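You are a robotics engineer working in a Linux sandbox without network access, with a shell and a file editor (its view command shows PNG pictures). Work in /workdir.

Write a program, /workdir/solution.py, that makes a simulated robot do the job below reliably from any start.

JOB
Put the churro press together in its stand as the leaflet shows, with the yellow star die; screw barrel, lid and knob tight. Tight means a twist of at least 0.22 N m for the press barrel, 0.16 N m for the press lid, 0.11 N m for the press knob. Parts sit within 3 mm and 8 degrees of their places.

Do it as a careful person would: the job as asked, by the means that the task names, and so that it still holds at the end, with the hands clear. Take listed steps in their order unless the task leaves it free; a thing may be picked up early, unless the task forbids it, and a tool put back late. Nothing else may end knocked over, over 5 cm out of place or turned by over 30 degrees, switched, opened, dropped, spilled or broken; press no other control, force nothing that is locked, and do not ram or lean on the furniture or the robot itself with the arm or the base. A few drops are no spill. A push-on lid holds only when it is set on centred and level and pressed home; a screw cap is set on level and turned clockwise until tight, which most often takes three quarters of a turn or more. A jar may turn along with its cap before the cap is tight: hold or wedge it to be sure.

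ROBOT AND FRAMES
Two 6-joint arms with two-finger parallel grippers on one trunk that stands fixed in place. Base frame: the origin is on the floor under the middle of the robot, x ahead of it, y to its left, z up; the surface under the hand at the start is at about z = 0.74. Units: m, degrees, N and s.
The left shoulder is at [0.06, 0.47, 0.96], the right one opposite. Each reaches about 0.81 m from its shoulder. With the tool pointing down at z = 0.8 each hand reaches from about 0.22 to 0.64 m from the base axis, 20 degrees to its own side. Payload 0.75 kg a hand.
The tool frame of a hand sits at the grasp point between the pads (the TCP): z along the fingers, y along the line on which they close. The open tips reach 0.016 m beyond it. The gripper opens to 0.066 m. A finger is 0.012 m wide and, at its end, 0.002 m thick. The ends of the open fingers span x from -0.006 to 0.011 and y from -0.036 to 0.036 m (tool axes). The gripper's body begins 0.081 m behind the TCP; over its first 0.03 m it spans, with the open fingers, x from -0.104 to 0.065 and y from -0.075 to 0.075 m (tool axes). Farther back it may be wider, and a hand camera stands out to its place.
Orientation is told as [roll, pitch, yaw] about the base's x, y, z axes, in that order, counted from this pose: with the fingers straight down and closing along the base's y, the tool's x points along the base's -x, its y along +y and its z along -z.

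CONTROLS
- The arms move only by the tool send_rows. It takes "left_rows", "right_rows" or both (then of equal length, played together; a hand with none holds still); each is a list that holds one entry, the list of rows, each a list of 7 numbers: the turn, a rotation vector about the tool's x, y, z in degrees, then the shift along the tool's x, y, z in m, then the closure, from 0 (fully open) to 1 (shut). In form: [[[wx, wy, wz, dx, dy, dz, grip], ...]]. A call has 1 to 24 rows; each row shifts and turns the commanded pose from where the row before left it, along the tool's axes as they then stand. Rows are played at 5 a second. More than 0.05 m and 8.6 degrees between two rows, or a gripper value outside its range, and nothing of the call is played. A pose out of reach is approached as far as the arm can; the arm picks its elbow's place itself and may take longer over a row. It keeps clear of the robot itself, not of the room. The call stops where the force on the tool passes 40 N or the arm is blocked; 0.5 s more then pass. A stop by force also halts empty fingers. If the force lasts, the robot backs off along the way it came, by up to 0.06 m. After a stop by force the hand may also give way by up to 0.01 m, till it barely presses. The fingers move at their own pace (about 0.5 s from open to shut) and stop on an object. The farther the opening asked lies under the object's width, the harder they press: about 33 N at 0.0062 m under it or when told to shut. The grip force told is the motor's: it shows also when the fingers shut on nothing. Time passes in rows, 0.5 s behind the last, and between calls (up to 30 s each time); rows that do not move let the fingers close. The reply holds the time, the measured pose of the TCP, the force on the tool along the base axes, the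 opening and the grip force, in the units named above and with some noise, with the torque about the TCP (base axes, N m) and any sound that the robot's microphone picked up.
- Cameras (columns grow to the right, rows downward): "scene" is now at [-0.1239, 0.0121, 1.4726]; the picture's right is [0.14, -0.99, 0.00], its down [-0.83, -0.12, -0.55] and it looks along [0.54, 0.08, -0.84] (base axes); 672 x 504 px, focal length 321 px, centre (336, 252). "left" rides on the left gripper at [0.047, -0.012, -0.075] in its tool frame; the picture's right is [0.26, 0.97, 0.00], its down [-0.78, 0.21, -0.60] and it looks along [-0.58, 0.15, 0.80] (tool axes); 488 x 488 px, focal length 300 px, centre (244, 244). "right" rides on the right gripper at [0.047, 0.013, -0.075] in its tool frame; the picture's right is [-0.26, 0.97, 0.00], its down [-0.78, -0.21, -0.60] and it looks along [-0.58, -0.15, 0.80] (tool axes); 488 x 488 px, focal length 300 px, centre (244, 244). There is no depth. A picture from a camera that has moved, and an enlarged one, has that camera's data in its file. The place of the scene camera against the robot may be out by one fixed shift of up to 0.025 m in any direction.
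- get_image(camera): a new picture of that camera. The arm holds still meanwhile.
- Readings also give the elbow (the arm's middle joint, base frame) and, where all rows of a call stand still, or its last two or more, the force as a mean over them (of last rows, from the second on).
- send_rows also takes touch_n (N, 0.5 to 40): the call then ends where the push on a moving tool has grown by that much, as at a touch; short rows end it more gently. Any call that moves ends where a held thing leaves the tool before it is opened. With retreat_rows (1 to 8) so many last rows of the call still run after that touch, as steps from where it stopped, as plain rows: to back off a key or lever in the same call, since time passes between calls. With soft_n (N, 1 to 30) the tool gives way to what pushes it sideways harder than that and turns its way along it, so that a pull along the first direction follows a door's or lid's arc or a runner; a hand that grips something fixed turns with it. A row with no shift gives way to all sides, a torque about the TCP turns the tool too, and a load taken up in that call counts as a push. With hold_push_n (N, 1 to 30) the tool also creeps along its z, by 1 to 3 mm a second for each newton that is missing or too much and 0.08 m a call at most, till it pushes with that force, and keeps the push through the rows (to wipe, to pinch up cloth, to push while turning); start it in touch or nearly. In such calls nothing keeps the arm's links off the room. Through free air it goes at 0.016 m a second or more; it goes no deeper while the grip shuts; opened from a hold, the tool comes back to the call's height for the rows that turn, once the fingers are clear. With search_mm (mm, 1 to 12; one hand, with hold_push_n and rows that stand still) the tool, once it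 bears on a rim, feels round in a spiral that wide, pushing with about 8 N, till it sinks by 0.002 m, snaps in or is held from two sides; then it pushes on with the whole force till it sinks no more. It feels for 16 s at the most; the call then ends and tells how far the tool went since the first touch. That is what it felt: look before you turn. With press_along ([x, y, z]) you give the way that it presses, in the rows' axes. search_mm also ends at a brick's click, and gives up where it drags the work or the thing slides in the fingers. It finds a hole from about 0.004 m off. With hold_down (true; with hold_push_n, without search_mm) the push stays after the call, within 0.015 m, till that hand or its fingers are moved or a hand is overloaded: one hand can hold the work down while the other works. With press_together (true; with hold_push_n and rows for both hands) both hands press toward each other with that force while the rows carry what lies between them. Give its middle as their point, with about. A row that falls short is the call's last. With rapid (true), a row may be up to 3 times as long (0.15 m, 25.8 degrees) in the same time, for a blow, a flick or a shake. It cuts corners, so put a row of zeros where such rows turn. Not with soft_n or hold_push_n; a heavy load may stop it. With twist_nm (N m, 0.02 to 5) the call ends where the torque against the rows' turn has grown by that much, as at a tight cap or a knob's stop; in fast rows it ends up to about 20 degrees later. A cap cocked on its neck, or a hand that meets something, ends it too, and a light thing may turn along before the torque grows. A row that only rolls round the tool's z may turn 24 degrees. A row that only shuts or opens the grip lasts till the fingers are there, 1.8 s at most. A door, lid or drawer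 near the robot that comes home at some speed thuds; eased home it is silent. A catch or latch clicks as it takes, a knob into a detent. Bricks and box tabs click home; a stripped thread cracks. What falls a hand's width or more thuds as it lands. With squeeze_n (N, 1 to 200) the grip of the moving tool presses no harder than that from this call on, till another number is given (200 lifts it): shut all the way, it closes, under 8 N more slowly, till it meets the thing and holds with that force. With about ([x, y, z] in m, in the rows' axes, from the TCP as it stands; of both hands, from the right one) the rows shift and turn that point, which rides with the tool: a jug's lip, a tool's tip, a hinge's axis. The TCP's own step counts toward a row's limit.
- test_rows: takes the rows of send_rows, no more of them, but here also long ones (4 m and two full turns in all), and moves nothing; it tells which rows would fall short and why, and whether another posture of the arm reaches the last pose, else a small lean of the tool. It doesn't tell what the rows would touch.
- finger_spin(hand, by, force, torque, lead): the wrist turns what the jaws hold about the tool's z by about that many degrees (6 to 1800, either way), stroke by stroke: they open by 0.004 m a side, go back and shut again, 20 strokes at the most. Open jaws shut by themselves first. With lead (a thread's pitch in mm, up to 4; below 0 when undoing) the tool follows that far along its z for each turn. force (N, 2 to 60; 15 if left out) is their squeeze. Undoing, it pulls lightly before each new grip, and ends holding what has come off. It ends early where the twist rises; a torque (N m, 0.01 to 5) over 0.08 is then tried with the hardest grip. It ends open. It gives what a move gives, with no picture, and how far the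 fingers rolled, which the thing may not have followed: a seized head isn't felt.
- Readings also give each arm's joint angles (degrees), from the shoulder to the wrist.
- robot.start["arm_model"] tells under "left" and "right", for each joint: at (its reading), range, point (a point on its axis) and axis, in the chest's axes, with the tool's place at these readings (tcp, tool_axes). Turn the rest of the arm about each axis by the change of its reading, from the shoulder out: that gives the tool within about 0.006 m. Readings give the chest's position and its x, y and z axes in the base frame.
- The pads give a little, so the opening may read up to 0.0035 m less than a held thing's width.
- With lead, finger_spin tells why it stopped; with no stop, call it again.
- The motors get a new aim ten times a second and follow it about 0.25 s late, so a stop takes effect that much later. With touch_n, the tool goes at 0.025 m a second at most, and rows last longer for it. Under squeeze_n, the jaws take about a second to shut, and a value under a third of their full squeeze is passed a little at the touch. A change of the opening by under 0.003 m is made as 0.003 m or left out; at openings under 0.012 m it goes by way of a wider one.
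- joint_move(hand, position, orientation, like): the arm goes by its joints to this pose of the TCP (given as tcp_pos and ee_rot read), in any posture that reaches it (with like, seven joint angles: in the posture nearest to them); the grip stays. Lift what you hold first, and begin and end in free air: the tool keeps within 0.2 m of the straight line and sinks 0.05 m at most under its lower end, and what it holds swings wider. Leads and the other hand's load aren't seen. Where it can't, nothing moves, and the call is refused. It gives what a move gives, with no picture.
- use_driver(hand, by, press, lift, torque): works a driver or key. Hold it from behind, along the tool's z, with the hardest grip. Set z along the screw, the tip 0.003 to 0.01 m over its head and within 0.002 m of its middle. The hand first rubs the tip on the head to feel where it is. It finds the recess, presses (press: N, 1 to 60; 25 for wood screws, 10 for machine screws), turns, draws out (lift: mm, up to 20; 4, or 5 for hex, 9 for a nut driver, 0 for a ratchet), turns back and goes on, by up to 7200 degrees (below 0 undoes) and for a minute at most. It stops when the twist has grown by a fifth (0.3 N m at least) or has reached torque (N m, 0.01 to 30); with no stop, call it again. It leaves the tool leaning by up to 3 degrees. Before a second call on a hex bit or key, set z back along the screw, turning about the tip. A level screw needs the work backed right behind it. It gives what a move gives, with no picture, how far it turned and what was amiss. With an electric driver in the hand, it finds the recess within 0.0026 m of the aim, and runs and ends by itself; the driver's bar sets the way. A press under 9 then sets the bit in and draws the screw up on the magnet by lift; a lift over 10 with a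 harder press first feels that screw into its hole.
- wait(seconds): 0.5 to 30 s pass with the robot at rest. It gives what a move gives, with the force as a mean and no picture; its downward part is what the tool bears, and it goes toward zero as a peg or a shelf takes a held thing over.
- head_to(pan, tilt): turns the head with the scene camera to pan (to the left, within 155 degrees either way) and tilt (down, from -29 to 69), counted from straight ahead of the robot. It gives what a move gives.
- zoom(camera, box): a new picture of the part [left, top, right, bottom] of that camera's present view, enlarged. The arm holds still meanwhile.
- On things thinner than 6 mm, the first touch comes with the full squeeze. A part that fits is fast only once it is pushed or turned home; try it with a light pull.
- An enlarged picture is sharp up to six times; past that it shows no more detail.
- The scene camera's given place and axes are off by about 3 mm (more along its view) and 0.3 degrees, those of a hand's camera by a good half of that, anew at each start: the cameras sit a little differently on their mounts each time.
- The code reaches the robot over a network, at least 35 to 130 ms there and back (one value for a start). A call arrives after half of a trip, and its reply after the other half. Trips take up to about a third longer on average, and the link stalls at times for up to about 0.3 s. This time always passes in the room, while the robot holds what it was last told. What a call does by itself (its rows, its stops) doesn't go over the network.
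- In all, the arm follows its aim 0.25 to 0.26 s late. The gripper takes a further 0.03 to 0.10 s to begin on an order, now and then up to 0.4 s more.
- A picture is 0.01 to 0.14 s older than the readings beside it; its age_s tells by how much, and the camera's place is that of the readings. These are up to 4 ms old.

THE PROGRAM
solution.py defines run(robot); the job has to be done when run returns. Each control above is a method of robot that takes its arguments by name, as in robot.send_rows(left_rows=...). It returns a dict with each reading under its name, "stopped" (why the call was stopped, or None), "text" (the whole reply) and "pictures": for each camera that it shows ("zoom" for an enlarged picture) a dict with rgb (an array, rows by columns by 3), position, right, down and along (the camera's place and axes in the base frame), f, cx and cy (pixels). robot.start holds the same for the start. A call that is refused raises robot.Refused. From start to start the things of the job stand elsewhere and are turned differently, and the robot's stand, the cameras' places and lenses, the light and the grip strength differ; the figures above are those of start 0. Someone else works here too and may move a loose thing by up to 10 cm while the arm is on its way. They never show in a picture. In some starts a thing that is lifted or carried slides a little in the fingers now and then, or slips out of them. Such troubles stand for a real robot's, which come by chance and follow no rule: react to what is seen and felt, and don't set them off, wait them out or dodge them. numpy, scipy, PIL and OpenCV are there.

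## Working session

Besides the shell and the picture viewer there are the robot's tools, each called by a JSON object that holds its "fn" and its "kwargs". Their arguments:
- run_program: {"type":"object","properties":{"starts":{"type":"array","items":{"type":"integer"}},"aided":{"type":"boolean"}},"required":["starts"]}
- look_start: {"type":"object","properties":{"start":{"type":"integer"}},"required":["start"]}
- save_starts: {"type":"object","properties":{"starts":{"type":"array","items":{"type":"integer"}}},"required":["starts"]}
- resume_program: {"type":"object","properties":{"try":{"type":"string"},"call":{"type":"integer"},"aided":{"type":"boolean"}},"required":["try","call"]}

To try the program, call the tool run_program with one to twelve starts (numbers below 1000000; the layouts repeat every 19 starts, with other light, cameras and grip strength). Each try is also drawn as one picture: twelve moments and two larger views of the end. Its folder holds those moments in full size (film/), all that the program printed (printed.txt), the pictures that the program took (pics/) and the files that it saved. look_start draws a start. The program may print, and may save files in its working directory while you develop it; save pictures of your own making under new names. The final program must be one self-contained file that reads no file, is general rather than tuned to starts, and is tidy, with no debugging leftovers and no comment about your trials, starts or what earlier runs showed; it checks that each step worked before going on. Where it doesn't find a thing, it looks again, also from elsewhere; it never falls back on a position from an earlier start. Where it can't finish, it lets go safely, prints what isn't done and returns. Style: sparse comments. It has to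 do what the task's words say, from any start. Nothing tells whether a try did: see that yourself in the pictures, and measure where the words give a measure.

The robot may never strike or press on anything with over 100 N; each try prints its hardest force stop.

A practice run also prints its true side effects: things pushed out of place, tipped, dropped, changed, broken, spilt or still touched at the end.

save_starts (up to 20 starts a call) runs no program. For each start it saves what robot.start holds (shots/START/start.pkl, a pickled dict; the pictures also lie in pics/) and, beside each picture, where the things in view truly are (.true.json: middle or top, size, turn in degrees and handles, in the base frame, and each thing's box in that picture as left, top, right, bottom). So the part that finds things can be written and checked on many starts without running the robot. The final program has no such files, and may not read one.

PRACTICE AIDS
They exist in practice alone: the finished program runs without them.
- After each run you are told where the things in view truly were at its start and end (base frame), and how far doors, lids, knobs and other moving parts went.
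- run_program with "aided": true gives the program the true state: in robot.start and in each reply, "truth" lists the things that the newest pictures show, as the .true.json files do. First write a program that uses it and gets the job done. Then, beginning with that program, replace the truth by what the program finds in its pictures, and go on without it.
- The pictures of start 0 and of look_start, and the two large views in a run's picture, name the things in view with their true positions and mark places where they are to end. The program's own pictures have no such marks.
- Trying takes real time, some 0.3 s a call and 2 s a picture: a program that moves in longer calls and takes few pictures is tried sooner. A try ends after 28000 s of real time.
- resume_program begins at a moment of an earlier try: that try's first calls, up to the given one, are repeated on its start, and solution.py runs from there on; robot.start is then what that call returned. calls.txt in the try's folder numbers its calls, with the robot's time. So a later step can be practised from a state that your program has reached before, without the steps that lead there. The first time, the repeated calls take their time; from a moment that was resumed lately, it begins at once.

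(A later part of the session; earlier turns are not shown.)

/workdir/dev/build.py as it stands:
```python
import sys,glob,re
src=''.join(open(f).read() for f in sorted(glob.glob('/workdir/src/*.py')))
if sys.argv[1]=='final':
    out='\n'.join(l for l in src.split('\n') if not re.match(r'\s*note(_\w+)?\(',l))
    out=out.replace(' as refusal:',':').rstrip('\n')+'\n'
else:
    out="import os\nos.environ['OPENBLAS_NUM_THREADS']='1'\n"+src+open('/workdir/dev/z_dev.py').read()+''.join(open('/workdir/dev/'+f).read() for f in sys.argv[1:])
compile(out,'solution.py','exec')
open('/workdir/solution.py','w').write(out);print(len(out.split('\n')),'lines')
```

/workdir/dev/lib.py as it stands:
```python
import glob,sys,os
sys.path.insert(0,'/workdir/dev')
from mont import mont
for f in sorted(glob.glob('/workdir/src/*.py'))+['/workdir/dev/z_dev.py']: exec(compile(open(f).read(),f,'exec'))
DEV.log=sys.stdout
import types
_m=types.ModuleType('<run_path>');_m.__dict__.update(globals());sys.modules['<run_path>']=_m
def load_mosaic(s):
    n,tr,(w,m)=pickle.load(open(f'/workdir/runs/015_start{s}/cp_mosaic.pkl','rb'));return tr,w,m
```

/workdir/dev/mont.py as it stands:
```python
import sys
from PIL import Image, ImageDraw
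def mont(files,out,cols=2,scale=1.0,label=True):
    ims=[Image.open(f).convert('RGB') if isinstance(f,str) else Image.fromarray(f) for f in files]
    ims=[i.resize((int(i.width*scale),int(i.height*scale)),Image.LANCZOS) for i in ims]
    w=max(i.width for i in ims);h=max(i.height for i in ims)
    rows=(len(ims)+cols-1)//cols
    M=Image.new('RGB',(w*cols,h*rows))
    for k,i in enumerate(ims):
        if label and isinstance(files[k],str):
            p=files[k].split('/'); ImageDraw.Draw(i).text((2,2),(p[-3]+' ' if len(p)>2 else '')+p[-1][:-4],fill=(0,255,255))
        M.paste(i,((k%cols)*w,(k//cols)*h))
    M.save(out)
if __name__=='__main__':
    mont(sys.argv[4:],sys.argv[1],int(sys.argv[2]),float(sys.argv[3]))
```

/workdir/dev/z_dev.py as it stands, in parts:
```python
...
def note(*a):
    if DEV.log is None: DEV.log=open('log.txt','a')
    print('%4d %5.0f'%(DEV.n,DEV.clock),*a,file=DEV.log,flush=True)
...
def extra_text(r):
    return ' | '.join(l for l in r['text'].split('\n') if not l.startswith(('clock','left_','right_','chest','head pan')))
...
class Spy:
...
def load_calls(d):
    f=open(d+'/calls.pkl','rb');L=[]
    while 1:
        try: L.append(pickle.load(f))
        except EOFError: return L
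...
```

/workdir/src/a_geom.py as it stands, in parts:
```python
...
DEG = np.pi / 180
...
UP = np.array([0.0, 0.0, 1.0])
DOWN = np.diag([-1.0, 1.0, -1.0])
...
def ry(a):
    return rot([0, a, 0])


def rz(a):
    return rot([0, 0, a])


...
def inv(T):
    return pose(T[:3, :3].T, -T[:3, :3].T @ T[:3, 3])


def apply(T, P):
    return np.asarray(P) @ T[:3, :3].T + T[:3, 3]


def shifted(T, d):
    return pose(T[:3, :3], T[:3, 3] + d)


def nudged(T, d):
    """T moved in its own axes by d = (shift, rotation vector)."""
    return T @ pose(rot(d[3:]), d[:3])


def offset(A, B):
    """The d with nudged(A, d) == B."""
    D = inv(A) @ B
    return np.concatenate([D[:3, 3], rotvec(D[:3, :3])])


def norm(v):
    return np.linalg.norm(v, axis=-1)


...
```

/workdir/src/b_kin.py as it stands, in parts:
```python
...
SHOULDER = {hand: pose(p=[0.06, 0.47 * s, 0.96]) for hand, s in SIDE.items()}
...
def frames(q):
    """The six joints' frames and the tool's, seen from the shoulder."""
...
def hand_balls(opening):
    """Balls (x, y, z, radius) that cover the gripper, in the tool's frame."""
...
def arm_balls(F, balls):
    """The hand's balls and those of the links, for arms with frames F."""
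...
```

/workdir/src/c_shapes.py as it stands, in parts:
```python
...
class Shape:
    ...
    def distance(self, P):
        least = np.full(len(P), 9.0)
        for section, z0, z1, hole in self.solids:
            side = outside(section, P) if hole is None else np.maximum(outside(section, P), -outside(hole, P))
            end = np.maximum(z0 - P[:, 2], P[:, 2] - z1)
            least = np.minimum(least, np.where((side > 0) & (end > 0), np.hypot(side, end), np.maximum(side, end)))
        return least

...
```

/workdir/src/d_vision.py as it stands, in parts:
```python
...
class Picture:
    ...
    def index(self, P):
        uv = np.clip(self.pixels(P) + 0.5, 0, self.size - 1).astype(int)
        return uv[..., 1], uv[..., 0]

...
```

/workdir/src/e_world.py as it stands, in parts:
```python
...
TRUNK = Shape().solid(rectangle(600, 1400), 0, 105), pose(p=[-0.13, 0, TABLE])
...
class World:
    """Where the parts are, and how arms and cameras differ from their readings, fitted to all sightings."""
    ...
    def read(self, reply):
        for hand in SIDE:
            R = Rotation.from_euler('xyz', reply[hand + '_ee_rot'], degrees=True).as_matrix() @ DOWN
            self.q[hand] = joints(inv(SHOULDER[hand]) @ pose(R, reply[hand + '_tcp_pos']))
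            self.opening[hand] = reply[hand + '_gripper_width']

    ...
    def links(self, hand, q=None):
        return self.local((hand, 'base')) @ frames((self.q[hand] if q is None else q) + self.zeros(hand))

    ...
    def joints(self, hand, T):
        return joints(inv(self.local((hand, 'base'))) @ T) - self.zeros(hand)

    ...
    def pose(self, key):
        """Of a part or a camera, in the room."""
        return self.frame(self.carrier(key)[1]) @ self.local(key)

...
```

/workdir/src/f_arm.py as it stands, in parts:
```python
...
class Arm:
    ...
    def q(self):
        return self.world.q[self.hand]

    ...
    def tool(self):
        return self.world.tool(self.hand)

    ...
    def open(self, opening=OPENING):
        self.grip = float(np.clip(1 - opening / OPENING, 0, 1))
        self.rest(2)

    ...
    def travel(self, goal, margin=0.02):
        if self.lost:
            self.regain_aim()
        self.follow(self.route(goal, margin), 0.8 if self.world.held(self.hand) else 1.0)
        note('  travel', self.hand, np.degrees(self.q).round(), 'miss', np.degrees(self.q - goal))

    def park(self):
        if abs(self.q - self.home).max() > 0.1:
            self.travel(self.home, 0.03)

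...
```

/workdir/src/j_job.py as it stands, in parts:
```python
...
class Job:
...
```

```bash
cd /workdir && export OPENBLAS_NUM_THREADS=1 && cat > dev/u14.py <<'EOF'
from lib import *
for run,n in (('022_start5',23),('022_start10',20)):
    L=load_calls('runs/'+run)
    w=World()
    for c in L:
        if c[0] in(n-2,n-1,n) and 'left_tcp_pos' in c[3]:
            w.read(c[3]);print(c[0],c[1],np.degrees(w.q['left']).round(),c[3]['left_tcp_pos'],extra_text(c[3])[:200])
            F=w.links('left');cs,r=arm_balls(F,hand_balls(0.066));d=TRUNK[0].distance(apply(inv(TRUNK[1]),cs))-r;i=d.argmin();print('   trunk',d.min().round(3),cs[i],r[i],'wrist',F[4,:3,3],'elbow',F[2,:3,3])
            d=norm(cs[:-11,:2]-[0.06,0.47])-r[:-11];i=d.argmin();print('   own base',d.min().round(3),cs[i],r[i])
            if c[0]==n-1 or (c[0]==n-2): T=w.tool('left')
        if c[0]==n:
            for row in c[2]['left_rows'][0]:
                T=nudged(T,np.r_[row[3:6],np.radians(row[:3])]);q=w.joints('left',T);F=w.links('left',q);cs,r=arm_balls(F,hand_balls(0.066));d=TRUNK[0].distance(apply(inv(TRUNK[1]),cs))-r
                print('      ',np.degrees(q).round(),T[:3,3].round(3),d.min().round(3),cs[d.argmin()])
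EOF
python3 dev/u14.py | cut -c1-260
```

```text
21 send_rows [ 55.   4. 136. -46.  70.  19.] [0.2961, 0.5697, 0.8922] left joints allow a turn about the tool's z of: [150.0, -190.0]
   trunk 0.068 [0.22 0.66 0.92] 0.022 wrist [0.22 0.69 1.03] elbow [0.11 0.53 1.26]
   own base 0.18 [0.21 0.61 0.96] 0.026
23 send_rows [ 21.   8. 140. -24. 112. -21.] [0.1584, 0.428, 0.9692] left hand out of reach, approached as far as the arm can: row 14 (row 14: the arm would meet the robot's body; short by 0.012 m and 6.0 degrees) | left joints allow a turn about the tool's z 
   trunk 0.049 [0.21 0.53 0.91] 0.026 wrist [0.3  0.56 0.99] elbow [0.15 0.51 1.25]
   own base 0.068 [0.12 0.44 0.97] 0.0
       [ 53.   4. 136. -45.  72.  18.] [0.29 0.56 0.89] 0.069 [0.22 0.65 0.92]
       [ 51.   4. 136. -43.  74.  15.] [0.29 0.55 0.89] 0.069 [0.22 0.64 0.92]
       [ 48.   4. 136. -42.  78.  12.] [0.28 0.52 0.9 ] 0.069 [0.22 0.62 0.92]
       [ 46.   5. 137. -40.  82.   8.] [0.27 0.5  0.9 ] 0.07 [0.22 0.61 0.92]
       [ 43.   5. 137. -38.  85.   5.] [0.26 0.49 0.91] 0.069 [0.23 0.49 0.89]
       [ 40.   6. 137. -36.  89.   2.] [0.24 0.47 0.91] 0.062 [0.22 0.47 0.89]
       [ 37.   6. 138. -34.  92.  -2.] [0.23 0.46 0.92] 0.06 [0.2  0.46 0.9 ]
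       [ 34.   6. 138. -32.  96.  -5.] [0.22 0.45 0.93] 0.063 [0.18 0.45 0.91]
       [ 32.   7. 139. -31.  99.  -8.] [0.2  0.44 0.94] 0.067 [0.25 0.56 0.89]
       [ 29.   7. 139. -29. 103. -11.] [0.19 0.43 0.94] 0.06 [0.24 0.55 0.89]
       [ 26.   7. 139. -27. 106. -14.] [0.18 0.43 0.95] 0.054 [0.23 0.54 0.9 ]
       [ 24.   8. 140. -26. 109. -17.] [0.17 0.43 0.96] 0.051 [0.22 0.53 0.9 ]
       [ 21.   8. 140. -24. 113. -20.] [0.16 0.43 0.97] 0.049 [0.21 0.53 0.91]
       [ 18.   8. 140. -22. 116. -23.] [0.15 0.43 0.98] 0.05 [0.21 0.53 0.91]
       [ 15.   9. 140. -21. 118. -26.] [0.15 0.43 0.98] 0.054 [0.21 0.53 0.92]
       [ 11.  10. 137. -19. 116. -27.] [0.15 0.43 0.98] 0.064 [0.23 0.52 0.91]
       [  6.  10. 135. -17. 114. -28.] [0.16 0.43 0.97] 0.076 [0.25 0.52 0.91]
       [  2.  11. 133. -15. 113. -29.] [0.17 0.43 0.96] 0.09 [0.26 0.51 0.91]
       [ -3.  12. 130. -12. 111. -30.] [0.17 0.42 0.95] 0.082 [0.17 0.39 0.93]
       [ -7.  13. 128. -10. 109. -32.] [0.18 0.42 0.94] 0.073 [0.18 0.39 0.92]
       [-12.  14. 126.  -8. 108. -33.] [0.19 0.41 0.93] 0.065 [0.19 0.39 0.91]
       [-16.  14. 123.  -6. 106. -34.] [0.2  0.41 0.93] 0.06 [0.19 0.38 0.9 ]
       [-21.  15. 121.  -4. 104. -35.] [0.21 0.4  0.92] 0.058 [0.2  0.37 0.89]
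       [-26.  16. 119.  -2. 103. -36.] [0.22 0.38 0.91] 0.059 [0.21 0.36 0.88]
19 send_rows [  12.  -13.  142.  -61.   64. -106.] [0.3212, 0.365, 0.9515] left joints allow a turn about the tool's z of: [280.0, -70.0]
   trunk 0.109 [0.24 0.47 0.96] 0.026 wrist [0.28 0.52 1.08] elbow [0.05 0.47 1.27]
   own base 0.134 [0.22 0.44 0.99] 0.026
20 send_rows [  38.  -24.  157.  -51.   59. -103.] [0.2611, 0.4582, 0.9049] left hand out of reach, approached as far as the arm can: row 4 (row 4: the arm would meet the robot's body; short by 0.01 m and 2.0 degrees) | left joints allow a turn about the tool'
   trunk 0.06 [0.15 0.53 0.93] 0.026 wrist [0.18 0.56 1.05] elbow [0.01 0.43 1.26]
   own base 0.057 [0.14 0.49 0.95] 0.026
       [  18.  -16.  146.  -58.   63. -106.] [0.31 0.39 0.94] 0.093 [0.22 0.5  0.95]
       [  25.  -19.  150.  -55.   61. -105.] [0.29 0.42 0.93] 0.078 [0.2  0.51 0.94]
       [  32.  -22.  154.  -52.   60. -104.] [0.28 0.44 0.91] 0.066 [0.17 0.53 0.94]
       [  40.  -25.  158.  -49.   59. -103.] [0.25 0.46 0.9 ] 0.057 [0.14 0.53 0.93]
       [  45.  -27.  161.  -47.   58. -103.] [0.24 0.47 0.89] 0.052 [0.13 0.54 0.92]
       [  47.  -28.  163.  -46.   57. -103.] [0.23 0.48 0.88] 0.049 [0.12 0.53 0.92]
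       [  47.  -28.  163.  -46.   57. -103.] [0.23 0.48 0.88] 0.049 [0.12 0.53 0.92]
```

```bash
cd /workdir && ls runs/022_start10/fit | grep survey | head -3; cat dev/u11.py; ls /tmp/sv*.pkl
```

```text
0013_survey.jpg
0029_survey.jpg
0457_survey.jpg
exec(open('/workdir/dev/lib.py').read())
import io
note_fit=lambda *a:0;note_survey=lambda *a:0
class R: pass
for s in map(int,sys.argv[1:]):
    f='/tmp/sv%d.pkl'%s
    tr,w0,m=load_mosaic(s);r=R();r.start={'pictures':m};p=Picture(m['scene'])
    if os.path.exists(f): w,g=pickle.load(open(f,'rb'))
    else:
        w=World();w.q,w.opening=w0.q,w0.opening;d=m['scene'];DEV.log=io.StringIO()
        w.unknown('scene',pose(Rotation.from_matrix(np.stack([d['right'],d['down'],d['along']],1)).as_matrix(),d['position']),covariance(12,.35))
        e=Eyes(r,w);e.mosaic=lambda c:p;e.survey();g=e.ground;pickle.dump((w,g),open(f,'wb'));DEV.log=sys.stdout
    arms=[Arm(r,w,h) for h in SIDE];t=time.time()
    mv=work_spot(w,g);S=w.pose('stand');print('==',s,where(S),(S[:3,3]+mv)/MM,stretch(S[:3,3]+mv)/MM)
    if mv.any():
        towing(arms,mv);old=covered(w,'scene',[n for n in w.holder if n!='stand'])&(GRID[...,0]>.3)&(distances(w,TRAYS,.002)>0)&g.open
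        g.room=ndimage.distance_transform_edt((g.room>0)|(cv2.dilate(old.astype(np.uint8),disc(.01))>0)&(distances(w,TRAYS,.002)>0))*CELL;w.lay('stand',shifted(S,mv))
    for n in SEATS:
        t=time.time()
        try: plan(arms,n,w.pose(n),free_spots(w,g,n))
        except Exception as x: print(n,'FAIL',repr(x))
        if time.time()-t>5: print('slow',time.time()-t)
        w.put(n,shifted(w.pose('stand'),UP*SEATS[n].rest),1,1,'stand')
/tmp/sv0.pkl
/tmp/sv10.pkl
/tmp/sv11.pkl
/tmp/sv12.pkl
/tmp/sv16.pkl
/tmp/sv3.pkl
/tmp/sv5.pkl
/tmp/sv6.pkl
/tmp/sv7.pkl
/tmp/sv9.pkl
```

View /workdir/runs/022_start10/fit/0013_survey.jpg

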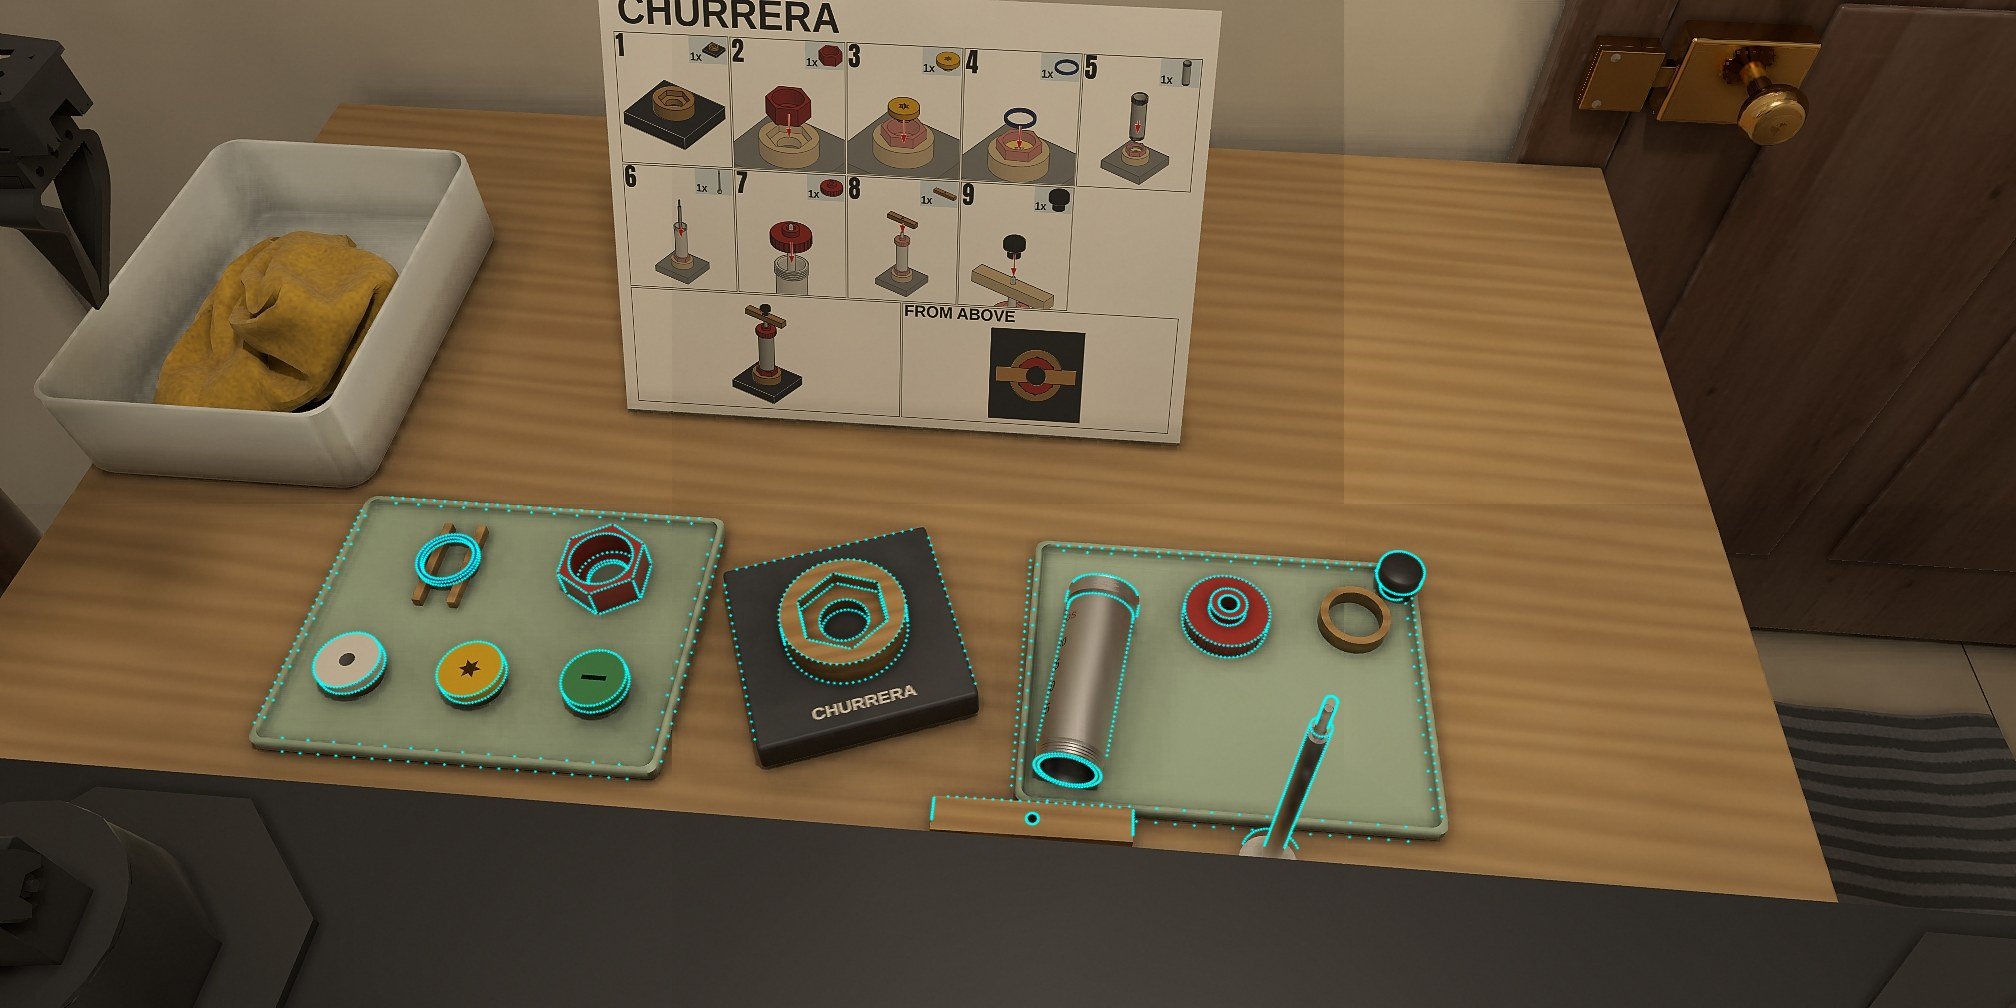

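```bash
cd /workdir && cat > dev/x11.py <<'EOF'
def run(robot):
    robot=Spy(robot);job=Job(robot);w=job.world
    def test(hand,goal,tag):
        T=SHOULDER[hand]@frames(w.q[hand])[-1];rows=[]
        for G in (shifted(goal,UP*(1.0-goal[2,3])),goal):
            d=offset(T,G);rows.append(np.r_[np.degrees(d[3:]),d[:3],0.4].tolist());T=G
        try: r=robot.test_rows(**{hand+'_rows':[rows]});note(tag,r['text'][:230].replace('\n',' '))
        except robot.Refused as e: note(tag,'REFUSED',e)
    for z in (.88,.87,.86,.85,.84,.82): test('left',pose(DOWN,[.12,.15,z]),'top z=%.2f'%z)
    for x in (.21,.2,.19,.18): test('left',pose(rz(np.pi)@DOWN,[x,.15,.82]),'edge x=%.2f'%x)
    for yaw in (90,-90):
      for x in (.25,.235,.226,.21):
        for l in (0,10,20): test('left',pose(ry(l*DEG)@rz(yaw*DEG)@DOWN,[x,.06,.758]),'bar yaw %d x=%.3f lean %d'%(yaw,x,l))
    for x in (.3,.28,.26,.24,.22,.2): test('left',pose(DOWN,[x,.47,.8]),'base x=%.2f'%x)
    for y in (.6,.65,.7,.75): test('left',pose(rz(1.5)@DOWN,[.14,y,.8]),'end y=%.2f'%y)
    a=job.arms[0];job.park()
    for p in ((.36,.2,.9),(.4,.2,.84)):
        a.travel(w.joints('left',pose(ry(.5)@rz(-2.6)@DOWN,p)));robot.get_image(camera='left')
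EOF
python3 dev/build.py x11.py
```

```text
1846 lines
```

{"fn": "run_program", "kwargs": {"starts": [0], "aided": true}}

```text
start 0: the program ran to its end; ended at 23 s after 53 calls; force stops 0; side effects: none; picture: runs/024_start0/film.png
truly, at the start (base frame, m): press stand middle [0.506, 0.087, 0.765], turned 68.0 degrees; nozzle ring middle [0.483, 0.27, 0.758], turned -90.0 degrees; star die middle [0.496, 0.436, 0.759], turned 73.0 degrees; sealing ring middle [0.483, 0.38, 0.756], turned -90.0 degrees; press piston middle [0.445, -0.316, 0.838], turned -177.0 degrees; handle bar middle [0.388, -0.11, 0.754], turned -90.0 degrees; press barrel middle [0.488, -0.065, 0.811], turned -90.0 degrees; press lid middle [0.483, -0.15, 0.757], turned -90.0 degrees; press knob middle [0.551, -0.167, 0.753], turned -34.0 degrees; flat die middle [0.393, 0.25, 0.758], turned -90.0 degrees; barrel tray middle [0.438, -0.15, 0.749], turned -90.0 degrees; nozzle tray middle [0.438, 0.33, 0.749], turned -90.0 degrees; round die middle [0.393, 0.41, 0.758], turned -90.0 degrees; churro press leaflet middle [0.732, 0.056, 0.873], turned -95.0 degrees
truly, at the end (base frame, m): press stand middle [0.506, 0.087, 0.765], turned 68.0 degrees; nozzle ring middle [0.483, 0.27, 0.758], turned -90.0 degrees; star die middle [0.496, 0.436, 0.759], turned 73.0 degrees; sealing ring middle [0.483, 0.38, 0.756], turned -90.0 degrees; press piston middle [0.445, -0.316, 0.838], turned -177.0 degrees; handle bar middle [0.388, -0.11, 0.754], turned -90.0 degrees; press barrel middle [0.488, -0.065, 0.811], turned -90.0 degrees; press lid middle [0.483, -0.15, 0.757], turned -90.0 degrees; press knob middle [0.551, -0.167, 0.753], turned -34.0 degrees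; flat die middle [0.393, 0.25, 0.758], turned -90.0 degrees; nozzle tray middle [0.438, 0.33, 0.749], turned -90.0 degrees; round die middle [0.393, 0.41, 0.758], turned -90.0 degrees; churro press leaflet middle [0.732, 0.056, 0.873], turned -95.0 degrees; barrel tray middle [0.438, -0.15, 0.749], turned -90.0 degrees
```

```bash
cd /workdir && cut -c12-200 runs/024_start0/log.txt | sed 's/approached as far as the arm can//; s/the arm would meet the robot.s //' | cut -c1-150; ls runs/024_start0/pics
```

```text
top z=0.88 every row is in reach
top z=0.87 every row is in reach
top z=0.86 every row is in reach
top z=0.85 every row is in reach
top z=0.84 left hand would fall short: row 2 (row 2: body; short by 0.01 m and 0.0 degrees; no clear posture reaches the last pose from here)
top z=0.82 left hand would fall short: row 2 (row 2: body; short by 0.031 m and 0.0 degrees; no clear posture reaches the last pose from here)
edge x=0.21 every row is in reach
edge x=0.20 every row is in reach
edge x=0.19 every row is in reach
edge x=0.18 left hand would fall short: row 2 (row 2: body; short by 0.015 m and 0.0 degrees; no clear posture reaches the last pose from here)
bar yaw 90 x=0.250 lean 0 every row is in reach
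bar yaw 90 x=0.250 lean 10 every row is in reach
bar yaw 90 x=0.250 lean 20 every row is in reach
bar yaw 90 x=0.235 lean 0 every row is in reach
bar yaw 90 x=0.235 lean 10 every row is in reach
bar yaw 90 x=0.235 lean 20 every row is in reach
bar yaw 90 x=0.226 lean 0 left hand would fall short: row 2 (row 2: body; short by 0.046 m and 0.0 degrees; no clear posture reaches the last pose fro
bar yaw 90 x=0.226 lean 10 every row is in reach
bar yaw 90 x=0.226 lean 20 every row is in reach
bar yaw 90 x=0.210 lean 0 left hand would fall short: row 2 (row 2: body; short by 0.087 m and 0.0 degrees; no clear posture reaches the last pose fro
bar yaw 90 x=0.210 lean 10 left hand would fall short: row 2 (row 2: body; short by 0.082 m and 0.0 degrees; no clear posture reaches the last pose fr
bar yaw 90 x=0.210 lean 20 left hand would fall short: row 2 (row 2: body; short by 0.076 m and 0.0 degrees; no clear posture reaches the last pose fr
bar yaw -90 x=0.250 lean 0 every row is in reach
bar yaw -90 x=0.250 lean 10 every row is in reach
bar yaw -90 x=0.250 lean 20 every row is in reach
bar yaw -90 x=0.235 lean 0 every row is in reach
bar yaw -90 x=0.235 lean 10 every row is in reach
bar yaw -90 x=0.235 lean 20 every row is in reach
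bar yaw -90 x=0.226 lean 0 left hand would fall short: row 2 (row 2: body; short by 0.047 m and 0.0 degrees; no clear posture reaches the last pose fr
bar yaw -90 x=0.226 lean 10 every row is in reach
bar yaw -90 x=0.226 lean 20 every row is in reach
bar yaw -90 x=0.210 lean 0 left hand would fall short: row 2 (row 2: body; short by 0.087 m and 0.0 degrees; no clear posture reaches the last pose fr
bar yaw -90 x=0.210 lean 10 left hand would fall short: row 2 (row 2: body; short by 0.082 m and 0.0 degrees; no clear posture reaches the last pose f
bar yaw -90 x=0.210 lean 20 left hand would fall short: row 2 (row 2: body; short by 0.076 m and 0.0 degrees; no clear posture reaches the last pose f
base x=0.30 every row is in reach
base x=0.28 every row is in reach
base x=0.26 every row is in reach
base x=0.24 every row is in reach
base x=0.22 left hand would fall short: row 2 (row 2: body; short by 0.012 m and 0.0 degrees; no clear posture reaches the last pose from here; it doe
base x=0.20 left hand would fall short: row 2 (row 2: body; short by 0.038 m and 0.0 degrees; no clear posture reaches the last pose from here; it doe
end y=0.60 left hand would fall short: row 2 (row 2: body; short by 0.055 m and 0.0 degrees; no clear posture reaches the last pose from here)
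end y=0.65 every row is in reach
end y=0.70 every row is in reach
end y=0.75 every row is in reach
regained [ 0.01  0.84  0.35 -0.14  0.01 -0.07]
  travel left [  5. -23. 109.  -0.  94.   5.] miss [-0.03 -0.29  0.16 -0.11  0.04 -0.24]
regained [0.   0.9  0.35 0.   0.   0.  ]
  travel right [ -5. -22. 108.   0.  94.  -5.] miss [-0.01 -0.07 -0.15  0.01  0.12 -0.01]
  travel left [-34.  30.  82. -16.  92. 118.] miss [ 0.    0.24 -0.15  0.18 -0.15  0.11]
  travel left [-32.  42.  75. -14.  89. 121.] miss [ 0.16  0.28 -0.08  0.16 -0.08  0.49]
000_left.json
000_left.png
000_right.json
000_right.png
000_scene.json
000_scene.png
054_left.json
054_left.png
056_left.json
056_left.png
```

```bash
cd /workdir && python3 - <<'EOF'
s=open('dev/x11.py').read()
s=s[:s.index("    for z in (.88")]+'''    job.park();job.arms[0].open(0.04)
    for x in (.226,.22,.215): test('left',pose(rz(90*DEG)@DOWN,[x,.06,.758]),'bar x=%.3f'%x)
    for z in (.756,.754,.752,.75,.745): test('left',pose(rz(90*DEG)@DOWN,[.228,.06,z]),'bar z=%.3f'%z)
'''
open('dev/x11.py','w').write(s)
EOF
python3 dev/build.py x11.py
```

```text
1839 lines
```

{"fn": "run_program", "kwargs": {"starts": [0], "aided": true}}

```text
start 0: the program ran to its end; ended at 11 s after 13 calls; force stops 0; side effects: none; picture: runs/025_start0/film.png
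truly, at the start (base frame, m): press stand middle [0.506, 0.087, 0.765], turned 68.0 degrees; nozzle ring middle [0.483, 0.27, 0.758], turned -90.0 degrees; star die middle [0.496, 0.436, 0.759], turned 73.0 degrees; sealing ring middle [0.483, 0.38, 0.756], turned -90.0 degrees; press piston middle [0.445, -0.316, 0.838], turned -177.0 degrees; handle bar middle [0.388, -0.11, 0.754], turned -90.0 degrees; press barrel middle [0.488, -0.065, 0.811], turned -90.0 degrees; press lid middle [0.483, -0.15, 0.757], turned -90.0 degrees; press knob middle [0.551, -0.167, 0.753], turned -34.0 degrees; flat die middle [0.393, 0.25, 0.758], turned -90.0 degrees; barrel tray middle [0.438, -0.15, 0.749], turned -90.0 degrees; nozzle tray middle [0.438, 0.33, 0.749], turned -90.0 degrees; round die middle [0.393, 0.41, 0.758], turned -90.0 degrees; churro press leaflet middle [0.732, 0.056, 0.873], turned -95.0 degrees
truly, at the end (base frame, m): press stand middle [0.506, 0.087, 0.765], turned 68.0 degrees; nozzle ring middle [0.483, 0.27, 0.758], turned -90.0 degrees; star die middle [0.496, 0.436, 0.759], turned 73.0 degrees; sealing ring middle [0.483, 0.38, 0.756], turned -90.0 degrees; press piston middle [0.445, -0.316, 0.838], turned -177.0 degrees; handle bar middle [0.388, -0.11, 0.754], turned -90.0 degrees; press barrel middle [0.488, -0.065, 0.811], turned -90.0 degrees; press lid middle [0.483, -0.15, 0.757], turned -90.0 degrees; press knob middle [0.551, -0.167, 0.753], turned -34.0 degrees; round die middle [0.393, 0.41, 0.758], turned -90.0 degrees; nozzle tray middle [0.438, 0.33, 0.749], turned -90.0 degrees; flat die middle [0.393, 0.25, 0.758], turned -90.0 degrees
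```

```bash
cd /workdir && cut -c12-200 runs/025_start0/log.txt | sed 's/approached as far as the arm can//; s/the arm would meet the robot.s //' | cut -c1-110 | grep bar
```

```text
bar x=0.226 every row is in reach
bar x=0.220 left hand would fall short: row 2 (row 2: body; short by 0.04 m and 0.0 degrees; no clear posture 
bar x=0.215 left hand would fall short: row 2 (row 2: body; short by 0.054 m and 0.0 degrees; no clear posture
bar z=0.756 left hand would fall short: row 2 (row 2: body; short by 0.006 m and 0.0 degrees; no clear posture
bar z=0.754 left hand would fall short: row 2 (row 2: body; short by 0.007 m and 0.0 degrees; no clear posture
bar z=0.752 left hand would fall short: row 2 (row 2: body; short by 0.009 m and 0.0 degrees; no clear posture
bar z=0.750 left hand would fall short: row 2 (row 2: body; short by 0.011 m and 0.0 degrees; no clear posture
bar z=0.745 left hand would fall short: row 2 (row 2: body; short by 0.017 m and 0.0 degrees; no clear posture
```

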